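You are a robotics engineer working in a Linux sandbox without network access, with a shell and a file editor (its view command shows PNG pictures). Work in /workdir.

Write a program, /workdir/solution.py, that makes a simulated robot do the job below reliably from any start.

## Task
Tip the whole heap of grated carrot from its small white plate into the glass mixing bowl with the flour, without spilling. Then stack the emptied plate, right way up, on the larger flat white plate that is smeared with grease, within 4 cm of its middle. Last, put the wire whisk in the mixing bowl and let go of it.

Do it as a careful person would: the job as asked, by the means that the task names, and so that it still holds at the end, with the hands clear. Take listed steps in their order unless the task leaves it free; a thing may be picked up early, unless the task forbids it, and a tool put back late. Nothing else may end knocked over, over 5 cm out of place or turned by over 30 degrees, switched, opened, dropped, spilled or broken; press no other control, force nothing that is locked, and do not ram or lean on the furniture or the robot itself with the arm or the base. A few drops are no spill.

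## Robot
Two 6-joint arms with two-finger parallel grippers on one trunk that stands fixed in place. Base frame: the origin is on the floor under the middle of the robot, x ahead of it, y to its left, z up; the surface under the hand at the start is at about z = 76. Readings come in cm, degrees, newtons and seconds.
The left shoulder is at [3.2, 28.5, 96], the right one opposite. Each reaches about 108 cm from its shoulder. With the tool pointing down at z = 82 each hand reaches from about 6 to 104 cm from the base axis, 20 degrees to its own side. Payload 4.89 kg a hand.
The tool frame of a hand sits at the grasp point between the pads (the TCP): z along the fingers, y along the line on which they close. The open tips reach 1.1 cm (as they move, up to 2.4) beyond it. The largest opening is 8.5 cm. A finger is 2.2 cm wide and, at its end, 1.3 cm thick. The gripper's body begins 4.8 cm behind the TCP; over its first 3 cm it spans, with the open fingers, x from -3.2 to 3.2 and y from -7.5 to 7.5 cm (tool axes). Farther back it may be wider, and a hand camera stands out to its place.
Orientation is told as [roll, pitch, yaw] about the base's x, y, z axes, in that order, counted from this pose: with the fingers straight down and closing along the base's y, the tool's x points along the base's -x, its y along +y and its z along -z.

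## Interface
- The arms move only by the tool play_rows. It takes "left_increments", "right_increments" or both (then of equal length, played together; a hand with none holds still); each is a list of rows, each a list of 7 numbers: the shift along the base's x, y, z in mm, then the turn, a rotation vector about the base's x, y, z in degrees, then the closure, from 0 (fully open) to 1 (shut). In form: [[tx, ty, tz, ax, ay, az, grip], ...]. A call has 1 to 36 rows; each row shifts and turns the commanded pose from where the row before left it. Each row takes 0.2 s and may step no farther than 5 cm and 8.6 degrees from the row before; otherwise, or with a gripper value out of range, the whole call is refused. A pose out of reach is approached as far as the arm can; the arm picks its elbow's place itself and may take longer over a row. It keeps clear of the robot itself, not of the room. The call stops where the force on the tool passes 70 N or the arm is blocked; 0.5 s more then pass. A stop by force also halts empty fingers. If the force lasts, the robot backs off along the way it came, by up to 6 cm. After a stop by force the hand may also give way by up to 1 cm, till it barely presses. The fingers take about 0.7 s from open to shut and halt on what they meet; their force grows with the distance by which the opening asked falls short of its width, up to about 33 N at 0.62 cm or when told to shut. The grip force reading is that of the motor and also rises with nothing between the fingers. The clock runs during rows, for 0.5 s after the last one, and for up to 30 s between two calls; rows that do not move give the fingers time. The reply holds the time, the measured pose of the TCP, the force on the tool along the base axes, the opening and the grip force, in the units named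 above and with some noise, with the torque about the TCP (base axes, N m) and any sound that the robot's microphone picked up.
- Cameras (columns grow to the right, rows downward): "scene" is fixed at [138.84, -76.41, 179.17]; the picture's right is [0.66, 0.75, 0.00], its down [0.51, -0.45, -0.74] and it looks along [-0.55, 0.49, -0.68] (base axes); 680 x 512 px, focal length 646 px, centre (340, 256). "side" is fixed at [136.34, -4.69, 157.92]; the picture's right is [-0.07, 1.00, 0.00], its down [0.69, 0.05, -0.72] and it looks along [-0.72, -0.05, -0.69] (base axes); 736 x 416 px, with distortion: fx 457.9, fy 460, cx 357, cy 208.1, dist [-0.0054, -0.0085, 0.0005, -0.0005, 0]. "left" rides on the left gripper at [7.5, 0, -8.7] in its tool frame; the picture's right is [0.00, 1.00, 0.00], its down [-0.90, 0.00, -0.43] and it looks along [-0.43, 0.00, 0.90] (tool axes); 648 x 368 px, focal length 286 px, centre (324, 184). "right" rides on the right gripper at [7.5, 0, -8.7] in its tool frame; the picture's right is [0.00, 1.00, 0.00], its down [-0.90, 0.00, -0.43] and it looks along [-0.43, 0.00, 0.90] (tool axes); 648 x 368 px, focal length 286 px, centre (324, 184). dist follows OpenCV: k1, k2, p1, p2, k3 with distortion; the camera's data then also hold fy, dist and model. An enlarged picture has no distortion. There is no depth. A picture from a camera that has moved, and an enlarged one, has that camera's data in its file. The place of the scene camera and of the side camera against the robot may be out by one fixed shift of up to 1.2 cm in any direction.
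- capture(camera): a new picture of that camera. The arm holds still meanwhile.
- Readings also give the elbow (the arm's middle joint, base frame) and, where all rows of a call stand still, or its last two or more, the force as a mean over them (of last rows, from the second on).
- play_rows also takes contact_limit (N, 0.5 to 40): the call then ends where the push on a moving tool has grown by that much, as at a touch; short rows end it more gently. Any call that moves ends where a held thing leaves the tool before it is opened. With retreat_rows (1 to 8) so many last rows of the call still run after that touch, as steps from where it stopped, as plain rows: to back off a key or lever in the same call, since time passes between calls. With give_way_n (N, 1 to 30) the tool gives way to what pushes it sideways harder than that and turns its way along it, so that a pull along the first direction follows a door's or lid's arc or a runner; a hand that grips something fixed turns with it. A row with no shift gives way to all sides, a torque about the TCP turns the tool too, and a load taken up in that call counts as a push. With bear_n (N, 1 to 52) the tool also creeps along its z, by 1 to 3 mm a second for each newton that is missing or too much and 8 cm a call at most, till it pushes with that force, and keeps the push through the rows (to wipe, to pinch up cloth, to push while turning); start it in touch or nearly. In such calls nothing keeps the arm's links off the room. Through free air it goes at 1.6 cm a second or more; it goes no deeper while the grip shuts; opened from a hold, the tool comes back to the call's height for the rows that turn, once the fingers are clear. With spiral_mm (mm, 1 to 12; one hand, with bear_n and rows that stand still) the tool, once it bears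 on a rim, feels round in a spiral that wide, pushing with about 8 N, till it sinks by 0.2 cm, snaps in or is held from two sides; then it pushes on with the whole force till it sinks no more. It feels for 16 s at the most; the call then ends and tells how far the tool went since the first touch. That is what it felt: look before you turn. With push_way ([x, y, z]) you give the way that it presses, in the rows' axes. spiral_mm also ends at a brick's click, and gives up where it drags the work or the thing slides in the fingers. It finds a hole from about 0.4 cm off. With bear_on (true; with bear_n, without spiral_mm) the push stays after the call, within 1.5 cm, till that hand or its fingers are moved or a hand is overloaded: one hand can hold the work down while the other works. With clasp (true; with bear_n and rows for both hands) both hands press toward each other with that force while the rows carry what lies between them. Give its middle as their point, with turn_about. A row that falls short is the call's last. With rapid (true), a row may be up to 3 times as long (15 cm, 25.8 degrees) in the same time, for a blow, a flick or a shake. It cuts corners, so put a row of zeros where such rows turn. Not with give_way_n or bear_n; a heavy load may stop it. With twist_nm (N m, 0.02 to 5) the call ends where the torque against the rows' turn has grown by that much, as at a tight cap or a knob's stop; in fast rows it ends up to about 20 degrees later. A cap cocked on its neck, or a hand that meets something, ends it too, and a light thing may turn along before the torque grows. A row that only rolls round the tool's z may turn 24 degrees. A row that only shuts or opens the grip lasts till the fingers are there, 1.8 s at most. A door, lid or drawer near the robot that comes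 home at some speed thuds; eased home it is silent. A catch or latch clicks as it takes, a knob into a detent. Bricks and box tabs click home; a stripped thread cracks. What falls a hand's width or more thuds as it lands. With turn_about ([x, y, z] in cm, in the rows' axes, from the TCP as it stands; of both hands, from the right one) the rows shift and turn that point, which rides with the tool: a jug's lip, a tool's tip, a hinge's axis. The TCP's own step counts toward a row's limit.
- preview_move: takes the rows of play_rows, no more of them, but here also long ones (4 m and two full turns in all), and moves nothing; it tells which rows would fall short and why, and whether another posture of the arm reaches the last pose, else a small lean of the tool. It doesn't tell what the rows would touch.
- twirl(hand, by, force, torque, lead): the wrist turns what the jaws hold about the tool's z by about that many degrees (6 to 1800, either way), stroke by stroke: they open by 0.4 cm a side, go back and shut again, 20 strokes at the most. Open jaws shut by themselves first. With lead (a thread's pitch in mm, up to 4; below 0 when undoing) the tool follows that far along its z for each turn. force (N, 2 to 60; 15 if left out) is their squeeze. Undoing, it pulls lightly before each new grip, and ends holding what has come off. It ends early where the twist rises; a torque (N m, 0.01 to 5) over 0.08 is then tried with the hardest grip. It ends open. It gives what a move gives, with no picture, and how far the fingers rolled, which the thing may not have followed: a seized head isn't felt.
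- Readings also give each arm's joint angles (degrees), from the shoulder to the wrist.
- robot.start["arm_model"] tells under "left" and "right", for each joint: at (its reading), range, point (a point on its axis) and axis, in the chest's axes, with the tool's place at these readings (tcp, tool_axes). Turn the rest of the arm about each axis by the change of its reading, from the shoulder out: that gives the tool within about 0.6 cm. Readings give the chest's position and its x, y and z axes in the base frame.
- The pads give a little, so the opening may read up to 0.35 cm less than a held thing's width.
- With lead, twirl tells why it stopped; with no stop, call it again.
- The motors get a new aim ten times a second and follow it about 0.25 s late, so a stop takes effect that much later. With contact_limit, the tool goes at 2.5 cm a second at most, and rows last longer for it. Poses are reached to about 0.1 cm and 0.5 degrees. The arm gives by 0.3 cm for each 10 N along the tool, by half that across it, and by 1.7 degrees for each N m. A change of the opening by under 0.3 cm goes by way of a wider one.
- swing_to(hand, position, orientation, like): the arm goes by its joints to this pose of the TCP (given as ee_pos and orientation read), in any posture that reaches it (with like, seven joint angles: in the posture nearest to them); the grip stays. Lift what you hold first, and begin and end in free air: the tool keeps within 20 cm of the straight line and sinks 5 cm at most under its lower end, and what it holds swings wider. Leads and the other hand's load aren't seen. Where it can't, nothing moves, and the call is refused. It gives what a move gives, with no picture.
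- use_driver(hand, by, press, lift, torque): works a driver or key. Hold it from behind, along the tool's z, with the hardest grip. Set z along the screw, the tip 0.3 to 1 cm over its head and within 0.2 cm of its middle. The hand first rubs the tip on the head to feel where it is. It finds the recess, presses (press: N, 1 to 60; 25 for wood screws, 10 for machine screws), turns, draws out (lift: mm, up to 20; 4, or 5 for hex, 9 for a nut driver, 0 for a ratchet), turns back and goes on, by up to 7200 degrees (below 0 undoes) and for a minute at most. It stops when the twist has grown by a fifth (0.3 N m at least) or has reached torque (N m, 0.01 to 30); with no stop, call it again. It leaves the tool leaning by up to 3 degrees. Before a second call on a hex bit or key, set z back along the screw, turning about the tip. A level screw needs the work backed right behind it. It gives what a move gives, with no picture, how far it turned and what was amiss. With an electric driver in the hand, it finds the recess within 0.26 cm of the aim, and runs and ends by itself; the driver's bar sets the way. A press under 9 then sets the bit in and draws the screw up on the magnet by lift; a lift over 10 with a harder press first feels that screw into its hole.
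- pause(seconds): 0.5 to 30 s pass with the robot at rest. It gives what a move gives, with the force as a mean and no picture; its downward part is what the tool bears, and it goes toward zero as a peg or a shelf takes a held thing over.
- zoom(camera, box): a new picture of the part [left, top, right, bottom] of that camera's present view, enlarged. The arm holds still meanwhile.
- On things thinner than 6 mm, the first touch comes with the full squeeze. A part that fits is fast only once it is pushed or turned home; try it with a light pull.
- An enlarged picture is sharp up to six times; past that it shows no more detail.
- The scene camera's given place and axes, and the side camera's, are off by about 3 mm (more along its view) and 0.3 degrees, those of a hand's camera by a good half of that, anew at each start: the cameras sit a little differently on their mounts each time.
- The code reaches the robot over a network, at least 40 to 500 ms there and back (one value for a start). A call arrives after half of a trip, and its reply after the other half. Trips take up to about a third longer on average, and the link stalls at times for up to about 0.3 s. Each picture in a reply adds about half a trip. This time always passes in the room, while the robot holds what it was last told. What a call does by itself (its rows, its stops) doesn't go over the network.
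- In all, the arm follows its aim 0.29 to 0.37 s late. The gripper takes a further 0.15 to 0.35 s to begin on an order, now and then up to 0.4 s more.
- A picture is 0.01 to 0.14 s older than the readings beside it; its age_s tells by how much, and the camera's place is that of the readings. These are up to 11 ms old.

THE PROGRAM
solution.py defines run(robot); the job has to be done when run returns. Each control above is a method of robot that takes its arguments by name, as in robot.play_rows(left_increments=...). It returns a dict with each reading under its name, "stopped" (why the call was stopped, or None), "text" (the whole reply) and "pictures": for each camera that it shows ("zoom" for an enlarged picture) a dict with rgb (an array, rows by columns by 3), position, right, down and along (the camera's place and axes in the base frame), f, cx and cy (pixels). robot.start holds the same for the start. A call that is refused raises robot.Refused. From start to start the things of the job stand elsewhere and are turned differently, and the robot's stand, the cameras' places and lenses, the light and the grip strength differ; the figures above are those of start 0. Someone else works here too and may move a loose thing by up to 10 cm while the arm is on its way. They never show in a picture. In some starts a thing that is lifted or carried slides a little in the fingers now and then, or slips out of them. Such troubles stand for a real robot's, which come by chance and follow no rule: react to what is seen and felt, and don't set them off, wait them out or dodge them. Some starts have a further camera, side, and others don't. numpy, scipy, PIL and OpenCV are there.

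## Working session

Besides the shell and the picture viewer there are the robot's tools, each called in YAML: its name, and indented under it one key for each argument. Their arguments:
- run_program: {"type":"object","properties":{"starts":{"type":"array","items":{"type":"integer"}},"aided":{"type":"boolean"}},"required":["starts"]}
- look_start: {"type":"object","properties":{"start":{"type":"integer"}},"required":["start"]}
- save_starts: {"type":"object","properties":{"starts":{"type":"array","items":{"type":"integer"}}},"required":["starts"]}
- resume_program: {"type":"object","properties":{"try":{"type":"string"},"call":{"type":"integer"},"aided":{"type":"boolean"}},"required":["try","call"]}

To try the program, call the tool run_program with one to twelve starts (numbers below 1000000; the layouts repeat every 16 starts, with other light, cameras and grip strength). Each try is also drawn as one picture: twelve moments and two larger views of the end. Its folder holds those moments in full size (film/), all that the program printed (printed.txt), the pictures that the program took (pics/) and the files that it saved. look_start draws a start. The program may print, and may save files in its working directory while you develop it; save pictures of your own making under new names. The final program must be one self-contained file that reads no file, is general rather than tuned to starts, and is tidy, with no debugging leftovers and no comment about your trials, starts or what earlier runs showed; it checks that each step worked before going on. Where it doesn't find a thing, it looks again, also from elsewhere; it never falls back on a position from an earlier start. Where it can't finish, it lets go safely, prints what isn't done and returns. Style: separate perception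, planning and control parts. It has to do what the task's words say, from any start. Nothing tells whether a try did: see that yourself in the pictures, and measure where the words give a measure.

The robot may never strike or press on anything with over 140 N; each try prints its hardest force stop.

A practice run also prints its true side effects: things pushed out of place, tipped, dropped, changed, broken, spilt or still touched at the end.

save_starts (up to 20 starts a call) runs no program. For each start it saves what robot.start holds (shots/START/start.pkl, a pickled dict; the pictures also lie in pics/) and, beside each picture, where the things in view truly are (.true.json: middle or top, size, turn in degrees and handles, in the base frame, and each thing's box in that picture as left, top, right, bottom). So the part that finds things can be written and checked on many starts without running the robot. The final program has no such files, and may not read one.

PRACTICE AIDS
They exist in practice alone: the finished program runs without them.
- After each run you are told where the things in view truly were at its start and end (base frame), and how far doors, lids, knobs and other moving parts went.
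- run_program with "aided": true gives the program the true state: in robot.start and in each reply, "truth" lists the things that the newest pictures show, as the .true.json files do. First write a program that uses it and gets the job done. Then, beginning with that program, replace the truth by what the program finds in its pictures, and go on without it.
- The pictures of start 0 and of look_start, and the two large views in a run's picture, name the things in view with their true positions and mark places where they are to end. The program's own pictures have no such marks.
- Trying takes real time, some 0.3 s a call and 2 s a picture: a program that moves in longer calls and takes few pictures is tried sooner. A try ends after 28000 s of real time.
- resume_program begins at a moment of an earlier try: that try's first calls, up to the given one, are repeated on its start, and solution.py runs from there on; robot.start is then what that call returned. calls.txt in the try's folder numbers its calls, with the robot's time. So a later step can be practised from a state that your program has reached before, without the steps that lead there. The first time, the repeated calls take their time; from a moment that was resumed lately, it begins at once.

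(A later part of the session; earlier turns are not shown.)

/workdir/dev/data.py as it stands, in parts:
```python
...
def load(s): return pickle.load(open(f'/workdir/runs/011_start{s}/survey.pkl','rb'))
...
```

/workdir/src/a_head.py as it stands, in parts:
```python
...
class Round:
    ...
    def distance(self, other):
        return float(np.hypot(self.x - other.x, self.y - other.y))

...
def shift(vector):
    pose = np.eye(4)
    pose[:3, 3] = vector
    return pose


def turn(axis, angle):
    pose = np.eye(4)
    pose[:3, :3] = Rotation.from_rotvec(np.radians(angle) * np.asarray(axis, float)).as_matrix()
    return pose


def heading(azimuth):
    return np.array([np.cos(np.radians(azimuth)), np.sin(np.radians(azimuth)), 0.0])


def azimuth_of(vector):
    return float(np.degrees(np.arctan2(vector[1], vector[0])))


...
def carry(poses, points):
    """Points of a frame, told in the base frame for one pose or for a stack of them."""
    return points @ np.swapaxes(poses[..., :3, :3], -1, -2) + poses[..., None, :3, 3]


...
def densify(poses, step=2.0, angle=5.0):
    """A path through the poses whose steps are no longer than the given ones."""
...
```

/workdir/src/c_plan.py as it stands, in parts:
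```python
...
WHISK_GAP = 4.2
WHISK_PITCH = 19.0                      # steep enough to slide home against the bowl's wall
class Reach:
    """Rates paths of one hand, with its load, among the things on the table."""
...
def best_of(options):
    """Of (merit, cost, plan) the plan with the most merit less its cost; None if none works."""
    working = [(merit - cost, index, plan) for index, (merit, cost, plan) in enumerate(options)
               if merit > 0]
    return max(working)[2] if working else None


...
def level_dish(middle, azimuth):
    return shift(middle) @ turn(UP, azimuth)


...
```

```bash
cd /workdir; ls; cat src/a_head.py; cat src/c_plan.py
```

```text
dev
pics
runs
shots
solution.py
src
start0
tmp
"""Tip the grated carrot into the mixing bowl, stack its plate, put the whisk in the bowl.

Lengths are in cm and angles in degrees, in the robot's base frame. A pose is a 4 x 4 matrix.
The file has four parts: geometry, perception, planning and control.
"""
from dataclasses import dataclass, replace
from itertools import product

import cv2
import numpy as np
from scipy import fft
from scipy.optimize import least_squares, minimize
from scipy.spatial.transform import Rotation

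# ======================================================================================
# Geometry: the things of the job, poses and the arms
# ======================================================================================

TABLE = 76.0
X, Y, UP = np.eye(3)


@dataclass(frozen=True)
class Round:
    """An upright round thing, told by its rim: middle, height over the floor, radius."""
    x: float
    y: float
    z: float
    radius: float

    @property
    def middle(self):
        return np.array([self.x, self.y, self.z])

    def distance(self, other):
        return float(np.hypot(self.x - other.x, self.y - other.y))

    def at(self, point):
        return replace(self, x=float(point[0]), y=float(point[1]))


DISH = Round(0, 0, TABLE + 3.05, 8.45)      # the carrot's small plate
PLATTER = Round(0, 0, TABLE + 2.0, 9.9)     # the greasy plate
BOWL = Round(0, 0, TABLE + 9.0, 9.95)       # the glass mixing bowl
DISH_DEPTH, DISH_FOOT, DISH_SLOPE = 3.0, 4.4, 30.0
STACK_RISE = 0.55                           # thickness of the greasy plate's floor
BOWL_INSIDE = 8.3                           # radius of the bowl's wall at half its height

# The whisk's frame lies in the middle of its handle, with x towards the wires.
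HANDLE_LENGTH, HANDLE_RADIUS = 10.6, 0.92
WHISK_TIP, WHISK_BULB, BULB_RADIUS = 19.9, 16.4, 2.9
WHISK_RISE, HANDLE_HEIGHT = 5.0, TABLE + 1.5    # as it lies, propped up by its wires

OPENING = 8.5
TIP_REACH = 2.4                             # of the shut fingers, beyond the TCP
TOOL_DOWN = np.diag([-1.0, 1.0, -1.0, 1.0])


def shift(vector):
    pose = np.eye(4)
    pose[:3, 3] = vector
    return pose


def turn(axis, angle):
    pose = np.eye(4)
    pose[:3, :3] = Rotation.from_rotvec(np.radians(angle) * np.asarray(axis, float)).as_matrix()
    return pose


def heading(azimuth):
    return np.array([np.cos(np.radians(azimuth)), np.sin(np.radians(azimuth)), 0.0])


def azimuth_of(vector):
    return float(np.degrees(np.arctan2(vector[1], vector[0])))


def place_of(pose):
    return pose[..., :3, 3]


def carry(poses, points):
    """Points of a frame, told in the base frame for one pose or for a stack of them."""
    return points @ np.swapaxes(poses[..., :3, :3], -1, -2) + poses[..., None, :3, 3]


def step_between(a, b):
    """The shift and the rotation vector, both in base axes, that lead from a to b."""
    spin = Rotation.from_matrix(b[:3, :3] @ a[:3, :3].T).as_rotvec(degrees=True)
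    return place_of(b) - place_of(a), spin


def densify(poses, step=2.0, angle=5.0):
    """A path through the poses whose steps are no longer than the given ones."""
    path = [poses[0]]
    for a, b in zip(poses, poses[1:]):
        move, spin = step_between(a, b)
        count = max(1, int(np.ceil(max(np.linalg.norm(move) / step, np.linalg.norm(spin) / angle))))
        share = np.arange(1, count + 1)[:, None] / count
        part = np.tile(np.eye(4), (count, 1, 1))
        part[:, :3, :3] = Rotation.from_rotvec(share * spin, degrees=True).as_matrix() @ a[:3, :3]
        part[:, :3, 3] = place_of(a) + share * move
        path.extend(part)


def circle(radius, count=72):
    angle = np.linspace(0, 2 * np.pi, count, endpoint=False)
    return radius * np.stack([np.cos(angle), np.sin(angle), 0 * angle], axis=1)


def balls(points, radius):
    points = np.atleast_2d(np.asarray(points, float))
    return np.column_stack([points, np.full(len(points), radius)])


def gripper_balls(width):
    """Spheres (x, y, z, radius) that cover the gripper, its camera and the wrist."""
    half, back = width / 2, 1.3 * (width / OPENING) ** 2
    fingers = [[0, side * y, z - back, radius] for side in (-1, 1) for y, z, radius in (
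        (half + 0.6, 1.4, 1.3), (half + 0.6, -0.6, 1.4), (half + 2.2, -2.7, 1.9),
        (5.3 + width / 9, -6.8, 1.9))]
    body = [[0, 0, -4.5, 2.8], [0, 0, -7.5, 3.8], [0, 0, -11.5, 4.0], [0, 0, -16, 4.1],
            [0, 0, -21, 4.2], [0, 0, -26, 4.3], [8.0, 0, -9.8, 2.4], [5.0, 0, -11, 1.5]]
    return np.array(fingers + body)


DISH_BALLS = np.vstack([balls(circle(DISH.radius - 0.2, 24), 0.3),
                        balls(circle(6.4, 16) - 1.1 * UP, 0.4),
                        balls(circle(DISH_FOOT, 12) - (DISH_DEPTH - 0.3) * UP, 0.3)])
WHISK_BALLS = np.vstack([balls(np.outer([-6, -3, 0, 3, 6], X), 1.1), balls(10 * X, 1.7),
                         balls(np.outer([13.5, 17], X), BULB_RADIUS)])


class Kinematics:
    """Closed-form joint angles and link places of one arm, from the robot's arm model."""

    def __init__(self, start, side):
        model = start["arm_model"][side]
        point, axis = np.array(model["point"]), np.array(model["axis"])
        self.mirror = np.array([1.0, -1.0 if side == "left" else 1.0, 1.0])
        self.base = point[0] + np.array(start["chest position"])
        self.limits = np.delete(np.array(model["range"]), 2, axis=0)
        self.upper = np.linalg.norm(np.cross(point[3] - point[1], axis[1]))
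        self.fore = np.linalg.norm(np.cross(point[4] - point[3], axis[1]))
        self.offset = abs((point[5] - point[0]) @ axis[1])
        self.wrist = abs((point[6] - point[5]) @ axis[5])
        self.tool = abs((np.array(model["tcp"]) - point[5]) @ axis[6])

    def solve(self, poses, wrist_over):
        """Joint angles, their least distance from a limit or singularity, and link spheres.

        With wrist_over the wrist hangs over a level tool and so stays clear of the table.
        """
        tool_x, tool_z = poses[:, :3, 0] * self.mirror, poses[:, :3, 2] * self.mirror
        centre = (place_of(poses) - self.base) * self.mirror - self.tool * tool_z
        span = np.hypot(centre[:, 0], centre[:, 1])
        q1 = np.arctan2(centre[:, 1], centre[:, 0]) - np.arcsin(np.minimum(1, self.offset / span))
        out = np.stack([np.cos(q1), np.sin(q1), 0 * q1], axis=1)
        across = np.cross(UP, out)
        q5 = np.arccos(np.clip((tool_z * across).sum(1), -1, 1)) * (-1 if wrist_over else 1)
        sign = np.sign(q5)
        slant = np.arctan2(-sign * tool_z[:, 2], sign * (tool_z * out).sum(1))
        link = np.sin(slant)[:, None] * out + np.cos(slant)[:, None] * UP
        joint = centre - self.wrist * link - self.offset * across
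        far, high = (joint * out).sum(1), joint[:, 2]
        bend = (far ** 2 + high ** 2 - self.upper ** 2 - self.fore ** 2) / (2 * self.upper * self.fore)
        q3 = np.arccos(np.clip(bend, -1, 1))
        q2 = np.arctan2(far, high) - np.arctan2(self.fore * np.sin(q3),
                                                self.upper + self.fore * np.cos(q3))
        q6 = np.arctan2((np.cross(-link, tool_x) * tool_z).sum(1), -(link * tool_x).sum(1))
        joints = np.degrees(np.stack([q1, q2, q3, np.pi / 2 + q2 + q3 - slant, q5, q6], axis=1))
        wrap = self.limits[3].mean() - 180
        joints[:, 3] = (joints[:, 3] - wrap) % 360 + wrap
        slack = np.minimum(joints - self.limits[:, 0], self.limits[:, 1] - joints).min(axis=1)
        slack = np.minimum.reduce([slack, np.abs(joints[:, 4]) - 8, 172 - np.abs(joints[:, 4]),
                                   (joints[:, 2] - 12) * 0.7, (span - 22) * 3])
        slack = np.where(bend > 1, slack - 100 * (bend - 1), slack)
        elbow = self.upper * (np.sin(q2)[:, None] * out + np.cos(q2)[:, None] * UP)
        links = [centre - reach * link for reach in (5.0, 10.0, 13.0)]
        links += [joint + reach * across for reach in (8.0, 3.0, -2.0)]
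        links += [joint + share * (elbow - joint) for share in np.arange(1, 7) / 6]
        return joints, slack, np.stack(links, axis=1) * self.mirror + self.base


LINK_RADIUS = 4.5


# ======================================================================================
# Planning: poses and paths that are in reach and keep clear of the other things
# ======================================================================================

PINCH_DEPTH, PINCH_GAP = 1.9, 1.4       # how far the pads go over the dish's rim; their opening
CARRY_HEIGHT = BOWL.z + 5.8             # of the dish's rim, so that its foot clears the bowl
FULL_TILT = 120.0
SHAKE = 4.5
WHISK_GAP = 4.2
WHISK_PITCH = 19.0                      # steep enough to slide home against the bowl's wall


class Reach:
    """Rates paths of one hand, with its load, among the things on the table."""

    def __init__(self, arm, wrist_over, things, width=0.5, load=None):
        self.arm, self.wrist_over, self.things = arm, wrist_over, list(things)
        self.balls = gripper_balls(width)
        if load is not None:
            grip, body = load
            self.balls = np.vstack([self.balls, np.column_stack([carry(grip, body[:, :3]), body[:, 3]])])

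    def measure(self, path):
        """The least clearance (cm) and the least joint slack (degrees) along the path."""
        joints, slack, links = self.arm.solve(path, self.wrist_over)
        if len(path) > 1 and np.abs(np.diff(joints, axis=0)).max() > 60:
            return 0.0, -60.0
        points = np.concatenate([carry(path, self.balls[:, :3]), links], axis=1)
        radii = np.concatenate([self.balls[:, 3], np.full(links.shape[1], LINK_RADIUS)])
        clearance = links[..., 2].min() - LINK_RADIUS - TABLE
        for thing in self.things:
            aside = np.hypot(points[..., 0] - thing.x, points[..., 1] - thing.y) - thing.radius
            over = points[..., 2] - thing.z
            gap = np.where((aside > 0) & (over > 0), np.hypot(aside, over), np.maximum(aside, over))
            clearance = min(clearance, (gap - radii).min())
        return float(clearance), float(slack.min())

    def merit(self, path, room=3.5):
        """Up to 1 for a path with room to spare; under 0 for one that would hit or fall short."""
        clearance, slack = self.measure(path)
        return min(1.0, clearance / room, (slack - 2) / 16)

    def route(self, start, goal):
        """The best of the straight way and some detours upwards and towards the shoulder."""
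        half = densify([start, goal], step=1e9, angle=1e9)
        move, spin = step_between(*half)
        middle = shift(place_of(start) + move / 2) @ turn(spin / 2, 1) @ shift(-place_of(start)) @ start
        inward = -heading(azimuth_of(place_of(middle) - self.arm.base))
        top = max(start[2, 3], goal[2, 3])
        ways = [(0.0, [start, goal])]
        for back, rise in product((0, 6, 12, 20), (0, 6, 14)):
            cost = 0.02 + 0.004 * (back + rise)
            ways.append((cost, [start, shift(back * inward + rise * UP) @ middle, goal]))
            over = [shift(back * inward + (top + rise - end[2, 3]) * UP) @ end for end in (start, goal)]
            ways.append((cost + 0.03, [start, *over, goal]))
        return best_of((self.merit(densify(way, 3, 8), 2.0), cost, way) for cost, way in ways)


def best_of(options):
    """Of (merit, cost, plan) the plan with the most merit less its cost; None if none works."""
    working = [(merit - cost, index, plan) for index, (merit, cost, plan) in enumerate(options)
               if merit > 0]
    return max(working)[2] if working else None


def looking_pose(target, azimuth, off_vertical, distance):
    """A tool pose that shows the target in the free part of the hand camera's picture."""
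    tool = turn(UP, azimuth) @ turn(Y, 14 - off_vertical) @ TOOL_DOWN
    sight = (turn(UP, azimuth) @ turn(Y, -off_vertical))[:3, :3] @ -UP
    return shift(np.asarray(target) - distance * sight) @ tool @ shift([-7.5, 0, 8.7])


def rim_pinch(camera_side):
    """The tool's pose in the dish's frame: pads along the wall, at the dish's -x side."""
    along = turn(Y, DISH_SLOPE)[:3, 0]
    pose = shift(-DISH.radius * X + (PINCH_DEPTH - TIP_REACH) * along)
    pose[:3, :3] = np.column_stack([camera_side * Y, np.cross(along, camera_side * Y), along])
    return pose


def level_dish(middle, azimuth):
    return shift(middle) @ turn(UP, azimuth)


@dataclass
class Pinch:
    """Tool poses on the way to the dish's rim, and the dish's pose in the tool's frame."""
    hover: np.ndarray
    ready: np.ndarray
    grasp: np.ndarray
    grip: np.ndarray


def plan_pinch(arm, dish, bowl, things):
    """Choose where to pinch the rim, and on which side the camera leaves room to pour."""
    reach = Reach(arm, True, things, PINCH_GAP)
    outward = azimuth_of(dish.middle - arm.base)
    options = []
    for side in (-1, 1):
        grip = np.linalg.inv(rim_pinch(side))
        pour_merit = 1.0 if bowl is None else max(
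            option[0] - option[1] for option in pour_options(arm, grip, bowl, things))
        for aside in np.arange(-90, 91, 3.0):
            grasp = level_dish(dish.middle, outward + aside) @ rim_pinch(side)
            ready = grasp @ shift(-4.0 * UP)
            hover = shift(14 * UP - 2 * heading(outward + aside)) @ ready
            merit = reach.merit(densify([hover, ready, grasp, shift(12 * UP) @ grasp], 3), 3.0)
            options.append((min(merit, pour_merit), abs(aside) / 400 + (1 - merit) / 5,
                            Pinch(hover, ready, grasp, grip)))
    return best_of(options)


@dataclass
class Pour:
    """The dish tips about its lip, which stays just short of the bowl's middle."""
    bowl: Round
    grip: np.ndarray
    lip: float          # the lip's angle on the dish, from the side opposite the fingers
    azimuth: float      # the way the carrot slides, at the first and at the last tilt
    swing: float

    def dish(self, tilt):
        azimuth = self.azimuth + self.swing * np.clip((tilt - 20) / (FULL_TILT - 20), 0, 1)
        short = np.interp(tilt, (0, 80, FULL_TILT), (2.0, 2.0, 3.0))
        height = np.interp(tilt, (0, 25, 60, FULL_TILT),
                           (CARRY_HEIGHT, self.bowl.z + 3.0, self.bowl.z, self.bowl.z - 0.3))
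        lip = [self.bowl.x, self.bowl.y, height] - short * heading(azimuth)
        return level_dish(lip, azimuth) @ turn(Y, tilt) @ shift(-DISH.radius * X) @ turn(UP, -self.lip)

    def path(self, first, last, step=4.0):
        tilts = np.linspace(first, last, 1 + max(1, int(np.ceil(abs(last - first) / step))))
        return np.array([self.dish(tilt) for tilt in tilts]) @ np.linalg.inv(self.grip)


def pour_options(arm, grip, bowl, things):
    """Ways to tip the dish sideways, with the camera's side up, as (merit, cost, pour)."""
    others = [thing for thing in things if thing.distance(bowl) > 3]
    loaded = Reach(arm, True, others, load=(grip, DISH_BALLS))
    bare = Reach(arm, True, [bowl])
    camera_side = np.sign(np.linalg.inv(grip)[1, 0])
    outward = azimuth_of(bowl.middle - arm.base)
    for lip, aside, swing in product((55, 65, 75, 85), range(-50, 41, 10), (-30, -15, 0, 15, 30)):
        pour = Pour(bowl, grip, -camera_side * lip, outward + aside - camera_side * lip, swing)
        path = pour.path(0, FULL_TILT, 15)
        path = np.concatenate([path, [shift(SHAKE * UP) @ path[-1]]])
        merit = min(loaded.merit(path), bare.merit(path, 2.0))
        yield merit, (lip - 55) / 300 + abs(swing) / 300 + abs(aside) / 1000, pour


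@dataclass
class SetDown:
    """Tool poses for setting the dish down, and the level way in which the hand leaves."""
    hover: np.ndarray
    rest: np.ndarray
    away: np.ndarray


def plan_set_down(arm, grip, middle, things, now):
    """Set the dish down with its rim at middle, its far side a little lower than the fingers."""
    loaded = Reach(arm, True, things, load=(grip, DISH_BALLS))
    bare = Reach(arm, True, things, 2.5)
    tool = np.linalg.inv(grip)
    fingers = azimuth_of(-place_of(tool))
    present = azimuth_of(now[:3, 2])
    options = []
    for azimuth in np.arange(-60, 140, 5.0):
        foot = level_dish(middle - DISH_DEPTH * UP, azimuth) @ shift(DISH_FOOT * X) @ turn(Y, 5)
        rest = foot @ shift(DISH_DEPTH * UP - DISH_FOOT * X) @ turn(UP, -fingers) @ tool
        away = -heading(azimuth_of(rest[:3, 2]))
        hover, clear = shift(13 * UP) @ rest, shift(4 * away + UP) @ rest
        merit = min(loaded.merit(densify([hover, shift(UP) @ rest], 3)),
                    bare.merit(densify([rest, clear, shift(14 * UP) @ clear], 3), 2.5))
        options.append((merit, abs(azimuth - present) / 600, SetDown(hover, rest, away)))
    return best_of(options)


@dataclass
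class Pick:
    """Tool poses on the way to the whisk's handle, and the whisk's pose in the tool's frame."""
    hover: np.ndarray
    ready: np.ndarray
    grasp: np.ndarray
    grip: np.ndarray


def plan_pick(arm, whisk, bowl, things):
    """Grip the handle across, leaning so that the hand stands upright over the bowl later."""
    reach = Reach(arm, False, things, WHISK_GAP)
    azimuth = azimuth_of(whisk[:3, 0])
    options = []
    for lean, flip, along in product((28, 20, 10, 0, -15), (0, 180), (-0.8, -2.5)):
        tips = carry(whisk, np.array([[along, 0, -0.95]]))[0]
        grasp = (shift(tips) @ turn(UP, azimuth) @ turn(Y, -lean) @ TOOL_DOWN @ turn(UP, flip)
                 @ shift((0.1 - TIP_REACH) * UP))
        grasp = shift(1.1 * abs(np.sin(np.radians(lean))) * 0.6 * UP) @ grasp
        ready = grasp @ shift(-5.0 * UP)
        pick = Pick(shift(12 * UP) @ ready, ready, grasp, np.linalg.inv(grasp) @ whisk)
        merit = reach.merit(densify([pick.hover, ready, grasp, shift(15 * UP) @ grasp], 3), 2.0)
        if merit > 0:
            merit = min(merit, max(option[0] for option in lay_options(arm, pick.grip, bowl, things)))
        options.append((merit, abs(lean - 28) / 200 + flip / 1000 + abs(along) / 30, pick))
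    return best_of(options)


@dataclass
class Lay:
    """Tool poses over the bowl: high up, and with the handle on the rim, short of the wall."""
    hover: np.ndarray
    rest: np.ndarray
    ahead: np.ndarray


def lay_options(arm, grip, bowl, things):
    """Ways to lean the whisk across the bowl's middle, as (merit, cost, lay)."""
    others = [thing for thing in things if thing.distance(bowl) > 3]
    reach = Reach(arm, False, others, WHISK_GAP, load=(grip, WHISK_BALLS))
    outward = azimuth_of(bowl.middle - arm.base)
    to_tip = (bowl.radius - 0.4 + BOWL_INSIDE) / np.cos(np.radians(WHISK_PITCH)) - 1.6
    for aside in np.arange(-60, 61, 5.0):
        rim = bowl.middle - (bowl.radius - 0.4) * heading(outward + aside)
        whisk = (level_dish(rim, outward + aside) @ turn(Y, WHISK_PITCH)
                 @ shift([to_tip - WHISK_TIP, 0, HANDLE_RADIUS]))
        rest = whisk @ np.linalg.inv(grip)
        lay = Lay(shift(10 * UP) @ rest, rest, whisk[:3, 0])
        home = shift(3 * lay.ahead) @ rest
        merit = reach.merit(densify([lay.hover, rest, home, shift(9 * UP) @ home], 3), 3.0)
        yield merit, abs(aside) / 400, lay
```

```bash
cd /workdir; cat dev/base.py; cat dev/t1.py; cat dev/data.py; cat dev/mont.py; ls runs | tail -20
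```

```text
import numpy as np, cv2, pickle
from scipy.spatial.transform import Rotation as Rot
R0=np.diag([-1.,1.,-1.])
def Rz(a): return Rot.from_euler('z',a,degrees=True).as_matrix()
def Ry(a): return Rot.from_euler('y',a,degrees=True).as_matrix()
def Rx(a): return Rot.from_euler('x',a,degrees=True).as_matrix()
def rv(v,a): 
    v=np.asarray(v,float); return Rot.from_rotvec(v/np.linalg.norm(v)*np.radians(a)).as_matrix()
def ori2R(o): return Rot.from_euler('xyz',o,degrees=True).as_matrix()@R0
def R2ori(R): return Rot.from_matrix(R@R0.T).as_euler('xyz',degrees=True)
class Arm:
    def __init__(s,robot,hand):
        s.r=robot; s.h=hand; s.last=robot.start; s.grip=0.0 if robot.start[hand+'_width']>8 else 1.0
    def pose(s): return np.array(s.last[s.h+'_ee_pos'],float), ori2R(s.last[s.h+'_orientation'])
    def rows(s,rows,**kw):
        for i in range(0,len(rows),36):
            s.last=s.r.play_rows(**{s.h+'_increments':[list(map(float,x)) for x in rows[i:i+36]]},**kw)
            if s.last['stopped']: print('STOP',s.last['stopped']); break
        return s.last
    def path(s,poses,step=4.0,turn=7.0,**kw):
        p,R=s.pose(); rows=[]
        for q,Q in poses:
            q=np.array(q,float); Q=R if Q is None else Q
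            w=Rot.from_matrix(Q@R.T).as_rotvec(degrees=True)
            n=max(1,int(np.ceil(max(np.linalg.norm(q-p)/step,np.linalg.norm(w)/turn))))
            rows+=[[*((q-p)*10/n),*(w/n),s.grip]]*n
            p,R=q,Q
        return s.rows(rows,**kw)
    def go(s,p,R=None,**kw): return s.path([(p,R)],**kw)
    def setgrip(s,g,n=1):
        s.grip=g; return s.rows([[0,0,0,0,0,0,g]]*n)
    def show(s,tag=''):
        l=s.last;h=s.h
        print(tag,'t',l['time_s'],'p',l[h+'_ee_pos'],'o',l[h+'_orientation'],'F',l[h+'_ft_force'],'M',l[h+'_moment'],'w',l[h+'_width'],'gf',l[h+'_gripper_force'],'q',l[h+'_joint angles'])
def project(pic,P):
    d=np.asarray(P,float)-pic['position']; z=d@pic['along']
    return np.stack([pic['cx']+pic['f']*(d@pic['right'])/z,pic['cy']+pic.get('fy',pic['f'])*(d@pic['down'])/z],-1)
def zoom_at(robot,cam,pic,P,rad):
    c=project(pic,P); r=pic['f']*rad/((np.asarray(P)-pic['position'])@pic['along'])
    H,W=pic['rgb'].shape[:2]
    box=[int(max(0,c[0]-r)),int(max(0,c[1]-r)),int(min(W,c[0]+r)),int(min(H,c[1]+r))]
    return robot.zoom(camera=cam,box=box)['pictures']['zoom']
def truth(rep):
    t=rep['truth']
    if isinstance(t,dict): t=t['things']
    return {x['name']:x for x in t}
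Z=np.array([0,0,1.])
def unit(v): return v/np.linalg.norm(v)
def ik(p,R,hand='right',flip=False):
    p=np.array(p,float); x=R[:,0].copy(); z=R[:,2].copy()
    if hand=='left':
        p[1]*=-1; x[1]*=-1; z[1]*=-1
    W=p-24.2*z-np.array([6,-42,96.])
    rho=np.hypot(W[0],W[1])
    if rho<14: return None
    q1=np.arctan2(W[1],W[0])-np.arcsin(13.4/rho)
    r=np.array([np.cos(q1),np.sin(q1),0]); l=np.array([-r[1],r[0],0])
    q5=np.arccos(np.clip(z@l,-1,1))*(-1 if flip else 1)
    n=(z-l*np.cos(q5))/np.sin(q5)
    b=np.arctan2(-n[2],n@r); a=np.sin(b)*r+np.cos(b)*Z
    u,v=W@r-10*np.sin(b),W[2]-10*np.cos(b)
    c=(u*u+v*v-42.5**2-39.2**2)/(2*42.5*39.2)
    if abs(c)>1: return None
    q3=np.arccos(c); q2=np.arctan2(u,v)-np.arctan2(39.2*np.sin(q3),42.5+39.2*c)
    q4=(np.degrees(np.pi/2+q2+q3-b)+76)%360-76
    q6=np.arctan2(np.cross(-a,x)@z,-a@x)
    return np.array([np.degrees(q1),np.degrees(q2),0,np.degrees(q3),q4,np.degrees(q5),np.degrees(q6)])
def toolR(az,dip,side):
    z=Rz(az)@np.array([np.cos(np.radians(dip)),0,-np.sin(np.radians(dip))]); x=Rz(az)@np.array([0,side,0.])
    return np.column_stack([x,np.cross(z,x),z])
import pickle,time
for f in ('a_head','c_plan'): exec(open(f'/workdir/src/{f}.py').read())
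np.set_printoptions(precision=1,suppress=True)
st=pickle.load(open('/workdir/shots/0/start.pkl','rb')); R=Kinematics(st,'right'); L=Kinematics(st,'left')
print(R.upper,R.fore,R.offset,R.wrist,R.tool,L.upper,L.fore,L.offset,L.wrist,L.tool)
for dx,dy in product((-5,0,5),(-5,0,5)):
    o=lambda x,y,z,r: Round(x+dx,y+dy,z,r)
    dish=o(90.9,-21.7,79.05,8.45); bowl=o(93.3,-2.5,85,9.95); plat=o(47,-12,78,9.9)
    things=[bowl,plat,o(77.7,-10.2,84.7,4.0),o(74.5,-38.5,82.8,7.5),o(105.2,-13.9,98.2,4.3)]
    t=time.time(); out=[]
    for side in (-1,1):
        m,c,p=max(pour_options(R,np.linalg.inv(rim_pinch(side)),bowl,things),key=lambda o:o[0]-o[1])
        out.append(f'side {side}: m {m:.2f} lip {p.lip:.0f} az {p.azimuth:.0f} sw {p.swing}')
    P=plan_pinch(R,dish,bowl,things)
    S=plan_set_down(R,P.grip,plat.middle+1.6*UP,[t for t in things if t is not plat],P.grasp)
    wh=shift([72.9+dx,17.5+dy,HANDLE_HEIGHT])@turn(UP,-11)@turn(Y,-5); K=plan_pick(L,wh,bowl,things)
    m,c,l=max(lay_options(L,K.grip,bowl,things),key=lambda o:o[0]-o[1])
    print(dx,dy,*out,'| pinch az %.0f side %d'%(azimuth_of(P.grasp[:3,2]),np.sign(P.grasp[1,0])),np.array(Reach(R,True,things,1.4).measure(densify([P.hover,P.ready,P.grasp]))),'set az %.0f'%azimuth_of(-S.away),'pick',place_of(K.grasp),'lay %.2f %.0f'%(m,azimuth_of(l.ahead)),place_of(l.rest),'%.1fs'%(time.time()-t))
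import pickle,glob,numpy as np,cv2,sys
sys.path.insert(0,'/workdir/dev')
from mont import mont
def load(s): return pickle.load(open(f'/workdir/runs/011_start{s}/survey.pkl','rb'))
def truths(D):
    T={}
    for d in D:
        for t in d['state']['truth']: T[t['name']]=t
    return T
def save(ims,cols,name='/workdir/tmp/a.png',w=None): mont([np.ascontiguousarray(i[...,::-1]) if i.ndim==3 else np.dstack([i]*3) for i in ims],name,cols,w)
import sys,cv2,numpy as np
def mont(files,out,cols=2,w=None):
    ims=[cv2.imread(f) if isinstance(f,str) else f for f in files]
    if w: ims=[cv2.resize(i,(w,int(i.shape[0]*w/i.shape[1])),interpolation=cv2.INTER_AREA) for i in ims]
    H=max(i.shape[0] for i in ims); W=max(i.shape[1] for i in ims)
    rows=(len(ims)+cols-1)//cols
    M=np.zeros((H*rows,W*cols,3),np.uint8)
    for k,i in enumerate(ims): M[k//cols*H:k//cols*H+i.shape[0],k%cols*W:k%cols*W+i.shape[1]]=i
    cv2.imwrite(out,M)
if __name__=='__main__':
    mont(sys.argv[4:],sys.argv[1],int(sys.argv[2]),int(sys.argv[3]) or None)
002_start3
003_start9
004_start8
005_start8
006_start8
007_start8
008_start8
009_start8
010_start8
011_start0
011_start10
011_start11
011_start13
011_start14
011_start2
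011_start4
011_start6
```

View /workdir/start0/pics/000_scene.png

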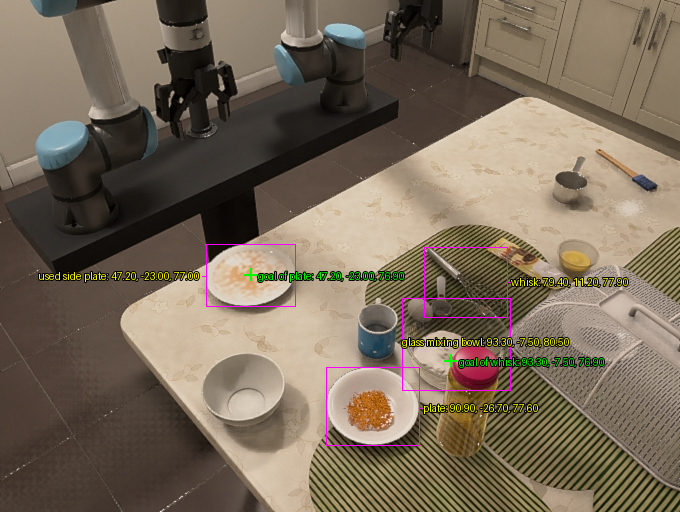

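```bash
cd /workdir; cat dev/p1.py; echo ------; cat dev/p3.py; echo -----; python3 - <<'E'
import json,pickle
print(json.dumps(json.load(open('shots/3/pics/000_scene.true.json')))[:2500])
st=pickle.load(open('shots/3/start.pkl','rb')); print(st.keys()); print({k:(v if k!='rgb' else v.shape) for k,v in st['pictures']['scene'].items()}); print(st['arm_model']['left']['range'])
E
```

```text
exec(open('/workdir/dev/base.py').read()); exec(open('/workdir/dev/data.py').read())
from scipy import fft, ndimage
import time
class View:
    def __init__(s,pic,hand):
        s.rgb=pic['rgb']; s.eye=np.array(pic['position'],float)
        s.K=np.array([[pic['f'],0,pic['cx']-.5],[0,pic['f'],pic['cy']-.5],[0,0,1]])@np.array([pic['right'],pic['down'],pic['along']])
        s.log=np.log(s.rgb.astype(np.float32)+12)
        s.clear=np.ones(s.rgb.shape[:2],np.uint8)
        if hand:
            s.clear[222:,:235]=0; s.clear[222:,415:]=0
    def plan(s,img,g,z,interp=cv2.INTER_LINEAR,border=cv2.BORDER_REPLICATE):
        x0,y0,res,nx,ny=g
        H=s.K@np.array([[0,res,x0-s.eye[0]],[res,0,y0-s.eye[1]],[0,0,z-s.eye[2]]])
        out=cv2.warpPerspective(img,H,(ny,nx),flags=interp|cv2.WARP_INVERSE_MAP,borderMode=border)
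        return out,H
    def field(s,g,z,sig=0.8):
        im,H=s.plan(s.log,g,z)
        ok=s.plan(s.clear,g,z,cv2.INTER_NEAREST,cv2.BORDER_CONSTANT)[0]
        ok=ok*((H[2,0]*np.arange(g[4])[None]+H[2,1]*np.arange(g[3])[:,None]+H[2,2])>1)
        im=cv2.GaussianBlur(im,(0,0),sig)
        gx=cv2.Sobel(im,cv2.CV_32F,0,1,scale=1/8); gy=cv2.Sobel(im,cv2.CV_32F,1,0,scale=1/8)
        one=np.ones((1,3),np.float32)/3
        a=cv2.transform(gx*gx,one); b=cv2.transform(gy*gy,one); c=cv2.transform(gx*gy,one)
        e=a+b; loc=cv2.GaussianBlur(e,(0,0),0.8/g[2])
        E=((a-b)+2j*c)/(0.5*e+loc+G0**2)
        return (E*ok).astype(np.complex64),ok.astype(np.float32)
G0=0.008
def ring(r,res,w=0.2):
    n=int(r/res)+4; x,y=np.mgrid[-n:n+1,-n:n+1]*res
    d=np.hypot(x,y)-r; k=np.exp(-.5*(d/w)**2); k/=k.sum()
    return k,np.arctan2(y,x)
def conv(im,k): return cv2.filter2D(np.ascontiguousarray(im,np.float32),-1,k.astype(np.float32),borderType=cv2.BORDER_CONSTANT)
def ringscore(E,W,r,res):
    k,a=ring(r,res)
    return (conv(E.real,k*np.cos(2*a))+conv(E.imag,k*np.sin(2*a)))/(conv(W,k)+0.7)
def peaks(S,g,n,d=3):
    S=S.copy(); out=[]
    for _ in range(n):
        i,j=np.unravel_index(S.argmax(),S.shape); out.append((round(g[0]+i*g[2],1),round(g[1]+j*g[2],1),round(float(S[i,j]),2)))
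        m=int(d/g[2]); S[max(0,i-m):i+m,max(0,j-m):j+m]=-9
    return out
if __name__=='__main__':
  g=(25,-60,0.2,500,550)
  for s in [0,4,6,10,11,13,14,2]:
    D=load(s); T=truths(D); V=[View(d['pic'],True) for d in D[1:]]
    for name,r,z in [('plate',8.45,79.0),('used side plate',9.9,78),('glass mixing bowl',9.9,85)]:
        F=[v.field(g,z) for v in V]; E=sum(f[0] for f in F); W=sum(f[1] for f in F)
        print(s,name[:5],T[name]['centre'][:2],peaks(ringscore(E,W,r,g[2]),g,3))
------
__name__='x'; exec(open('/workdir/dev/p1.py').read())
def ring2(r,res,w=0.2,w2=0.7):
    n=int((r+2)/res)+1; x,y=np.mgrid[-n:n+1,-n:n+1]*res
    d=np.hypot(x,y)-r; k=np.exp(-.5*(d/w)**2); k/=k.sum(); k2=np.exp(-.5*(d/w2)**2); k2/=k2.sum()
    return k,k-k2,np.arctan2(y,x)
def rs(E,W,r,res,w=0.2,w2=0.7):
    k,kk,a=ring2(r,res,w,w2)
    return (conv(E.real,kk*np.cos(2*a))+conv(E.imag,kk*np.sin(2*a)))/(conv(W,k)+0.7)
def pk(S,g,n,d=3): return [tuple(map(float,p)) for p in peaks(S,g,n,d)]
def chroma(v):
    L=v.log; lum=L.mean(2); ch=np.dstack([L[...,0]-L[...,1],L[...,2]-L[...,1]])
    m=(lum>np.percentile(lum[v.clear>0],60))&(v.rgb.max(2)<250)&(np.abs(ch[...,0]-.05)<.2)&(np.abs(ch[...,1]+.1)<.25)
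    return ch-np.median(ch[m],0), lum-np.median(lum[m]), np.median(ch[m],0)
def disc(r,res,r0=0):
    n=int(r/res)+1; x,y=np.mgrid[-n:n+1,-n:n+1]*res; d=np.hypot(x,y); k=((d<=r)&(d>=r0)).astype(np.float32); return k/k.sum()
np.set_printoptions(precision=2,suppress=True)
g=(25,-60,0.2,500,550)
for s in [0,4,6,10,11,13,14,2]:
    D=load(s); T=truths(D); V=[View(d['pic'],True) for d in D[1:]]
    F=[v.field(g,85) for v in V]; E=sum(f[0] for f in F); W=sum(f[1] for f in F)
    print(s,T['glass mixing bowl']['centre'][:2],pk(rs(E,W,9.95,g[2]),g,3))
    o=[]
    for v in (V[1-1],V[2],V[5]):
        ch,lum,wb=chroma(v); row=[wb]
        for n,z,r0,r in [('glass mixing bowl',78.5,0,4.5),('plate',77.5,0,3),('plate',78.5,6,7.5),('used side plate',77,0,5)]:
            c=T[n]['centre']; gg=(c[0]-10,c[1]-10,0.2,101,101); x,y=np.mgrid[-50:51,-50:51]*.2; m=(np.hypot(x,y)<r)&(np.hypot(x,y)>=r0)&(v.plan(v.clear,gg,z,cv2.INTER_NEAREST,cv2.BORDER_CONSTANT)[0]>0)
            if m.sum()>100: row.append(np.r_[v.plan(ch,gg,z)[0][m].mean(0),v.plan(lum,gg,z)[0][m].mean()])
            else: row.append('-')
        if s in(0,6,10,14): print('    ',*row)
-----
{"time_s": 0.0, "things": [{"name": "plate", "centre": [90.9, -21.7, 77.6], "size": [16.9, 16.9, 3.0], "yaw": -90.0, "tilt": 0, "foot_top_z": [76.1, 79.1], "box": [335, 343, 449, 435]}, {"name": "glass mixing bowl", "centre": [93.3, -2.5, 80.5], "size": [20.2, 19.9, 8.9], "yaw": -90.0, "tilt": 0, "foot_top_z": [76.1, 85.0], "box": [425, 265, 555, 371]}, {"name": "used side plate", "centre": [50.5, -17.3, 77.0], "size": [20.0, 19.7, 2.0], "yaw": 16.0, "tilt": 0, "foot_top_z": [76.0, 78.0], "box": [210, 223, 311, 286]}, {"name": "whisk", "centre": [79.4, 16.2, 77.9], "size": [26.9, 6.1, 5.7], "yaw": -11.0, "tilt": 15, "foot_top_z": [73.3, 82.6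], "box": [440, 222, 541, 284]}, {"name": "striped place mat", "centre": [79.5, 16.3, 76.1], "size": [45.5, 31.0, 0.1], "yaw": -90.0, "tilt": 0, "foot_top_z": [76.0, 76.1], "box": [377, 202, 585, 327]}, {"name": "measuring spoon", "centre": [79.6, 9.7, 77.1], "size": [13.4, 4.2, 2.0], "yaw": 131.0, "tilt": 0, "foot_top_z": [76.1, 78.1], "box": [456, 250, 467, 266]}, {"name": "egg", "centre": [80.5, 2.1, 78.3], "size": [4.5, 5.8, 4.5], "yaw": -86.0, "tilt": 18, "foot_top_z": [75.0, 81.6], "box": [427, 269, 445, 287]}]}
dict_keys(['stopped', 'text', 'time_s', 'left_ee_pos', 'left_orientation', 'left_ft_force', 'left_moment', 'left_width', 'left_gripper_force', 'left_joint angles', 'left_elbow', 'right_ee_pos', 'right_orientation', 'right_ft_force', 'right_moment', 'right_width', 'right_gripper_force', 'right_joint angles', 'right_elbow', 'chest position', 'chest axes', 'pictures', 'arm_model'])
{'position': array([123.61, -60.36, 143.87]), 'right': array([0.6623, 0.7492, 0.    ]), 'down': array([ 0.4644, -0.4105, -0.7847]), 'along': array([-0.5879,  0.5197, -0.6198]), 'f': 536.2, 'cx': 340.0, 'cy': 256.0, 'age_s': 0.077, 'rgb': (512, 680, 3)}
[[-170.0, 170.0], [-95.0, 112.0], [0.0, 0.0], [2.0, 164.0], [-66.0, 273.0], [-170.0, 170.0], [-175.0, 175.0]]
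```

```bash
cd /workdir; python3 - <<'E'
s=open('src/c_plan.py').read()
i=s.index('@dataclass\nclass Pick:')
s=s[:i]+'''@dataclass
class Pick:
    """Tool poses on the way to the whisk's handle, and the whisk's pose in the tool's frame."""
    hover: np.ndarray
    ready: np.ndarray
    grasp: np.ndarray
    grip: np.ndarray


def plan_pick(arm, whisk, bowl, things):
    """Grip the handle across, leaning towards the wires so that the bowl stays in reach."""
    reach = Reach(arm, False, things, WHISK_GAP)
    azimuth = azimuth_of(whisk[:3, 0])
    options = []
    for lean, flip, along in product((40, 34, 28, 20, 10, 0, -15), (0, 180), (0.0, -1.5)):
        tips = carry(whisk, np.array([[along, 0, -1.0]]))[0]
        tips[2] += 0.8 * abs(np.sin(np.radians(lean)))
        grasp = (shift(tips) @ turn(UP, azimuth) @ turn(Y, -lean) @ TOOL_DOWN @ turn(UP, flip)
                 @ shift((0.1 - TIP_REACH) * UP))
        ready = grasp @ shift(-5.0 * UP)
        pick = Pick(shift(10 * UP) @ ready, ready, grasp, np.linalg.inv(grasp) @ whisk)
        merit = reach.merit(densify([pick.hover, ready, grasp, shift(13 * UP) @ grasp], 3), 2.0)
        if merit > 0:
            merit = min(merit, max(option[0] for option in lay_options(arm, pick.grip, bowl, things)))
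        options.append((merit, abs(lean - 28) / 200 + flip / 1000 + abs(along) / 30, pick))
    return best_of(options)


@dataclass
class Lay:
    """Tool poses with the whisk level over the bowl, then with its handle on the rim."""
    hover: np.ndarray
    rest: np.ndarray
    ahead: np.ndarray


def lay_options(arm, grip, bowl, things):
    """Ways to lean the whisk across the bowl's middle, as (merit, cost, lay)."""
    others = [thing for thing in things if thing.distance(bowl) > 3]
    reach = Reach(arm, False, others, WHISK_GAP, load=(grip, WHISK_BALLS))
    outward = azimuth_of(bowl.middle - arm.base)
    to_tip = (bowl.radius - 0.4 + BOWL_INSIDE) / np.cos(np.radians(WHISK_PITCH)) - 1.6
    tool = shift([to_tip - WHISK_TIP, 0, HANDLE_RADIUS]) @ np.linalg.inv(grip)
    for aside in np.arange(-60, 61, 5.0):
        rim = level_dish(bowl.middle - (bowl.radius - 0.4) * heading(outward + aside), outward + aside)
        pitched = rim @ turn(Y, WHISK_PITCH)
        lay = Lay(rim @ shift([-1, 0, 5.5]) @ tool, pitched @ tool, pitched[:3, 0])
        home = shift(2.5 * lay.ahead) @ lay.rest
        path = [lay.hover, shift(2 * UP) @ lay.rest, lay.rest, home, home @ shift(-7 * UP)]
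        yield reach.merit(densify(path, 3), 3.0), abs(aside) / 400, lay
'''
open('src/c_plan.py','w').write(s)
E
sed -i "s/'pick',place_of(K.grasp)/'pick',place_of(K.grasp),'lean %.0f'%np.degrees(np.arccos(-K.grasp[2,2]))/" dev/t1.py; python3 dev/t1.py
```

```text
42.5050505845103 39.201649021517774 13.405707000000001 9.999448 24.201984000000003 42.49959233275581 39.20333570552675 13.399595999999999 9.997848999999999 24.2
-5 -5 side -1: m 0.42 lip 65 az 68 sw 30 side 1: m 1.00 lip -65 az -72 sw 0 | pinch az 11 side 1 [ 2.3 58.4] set az -5 pick [66.9 12.7 78.9] lean 28 lay 1.00 -26 [77.5 -2.2 88.4] 1.3s
-5 0 side -1: m 0.34 lip 75 az 71 sw 30 side 1: m 1.00 lip -65 az -69 sw 0 | pinch az 11 side 1 [ 2.2 56.9] set az 0 pick [66.9 17.7 78.9] lean 28 lay 0.99 -28 [77.7  3.2 88.4] 1.2s
-5 5 side -1: m 0.25 lip 75 az 73 sw 30 side 1: m 1.00 lip -75 az -67 sw 0 | pinch az 12 side 1 [ 2.1 54.8] set az 10 pick [66.9 22.7 78.9] lean 28 lay 1.00 -26 [77.4  7.7 88.4] 1.1s
0 -5 side -1: m 0.39 lip 75 az 67 sw 30 side 1: m 1.00 lip -75 az -73 sw 0 | pinch az 10 side 1 [ 2.2 51.5] set az -5 pick [71.7 12.7 78.9] lean 34 lay 1.00 -25 [82.1 -2.4 88.5] 1.0s
0 0 side -1: m 0.15 lip 85 az 79 sw 15 side 1: m 1.00 lip -75 az -61 sw 0 | pinch az 10 side 1 [ 2.2 49.9] set az 5 pick [71.7 17.7 78.9] lean 34 lay 1.00 -27 [82.4  3.1 88.5] 1.1s
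0 5 side -1: m 0.06 lip 85 az 82 sw 15 side 1: m 1.00 lip -75 az -58 sw 0 | pinch az 11 side 1 [ 2.3 47.7] set az 10 pick [71.9 22.7 78.9] lean 28 lay 1.00 -24 [82.3  7.5 88.4] 1.4s
5 -5 side -1: m 0.18 lip 75 az 75 sw 30 side 1: m 1.00 lip -75 az -65 sw 0 | pinch az 10 side 1 [ 2.  43.7] set az 0 pick [75.1 13.1 78.6] lean 40 lay 0.99 -28 [86.1 -0.9 88.9] 1.0s
5 0 side -1: m 0.07 lip 85 az 78 sw 30 side 1: m 0.86 lip -75 az -62 sw 0 | pinch az 10 side 1 [ 2.  42.1] set az 10 pick [76.5 17.8 78.8] lean 40 lay 1.00 -26 [87.1  2.9 88.5] 1.3s
5 5 side -1: m -0.30 lip 85 az 91 sw 15 side 1: m 0.50 lip -85 az -59 sw -15 | pinch az 10 side 1 [ 2.  39.7] set az 10 pick [76.7 22.7 78.9] lean 34 lay 1.00 -23 [87.   7.3 88.5] 1.7s
```

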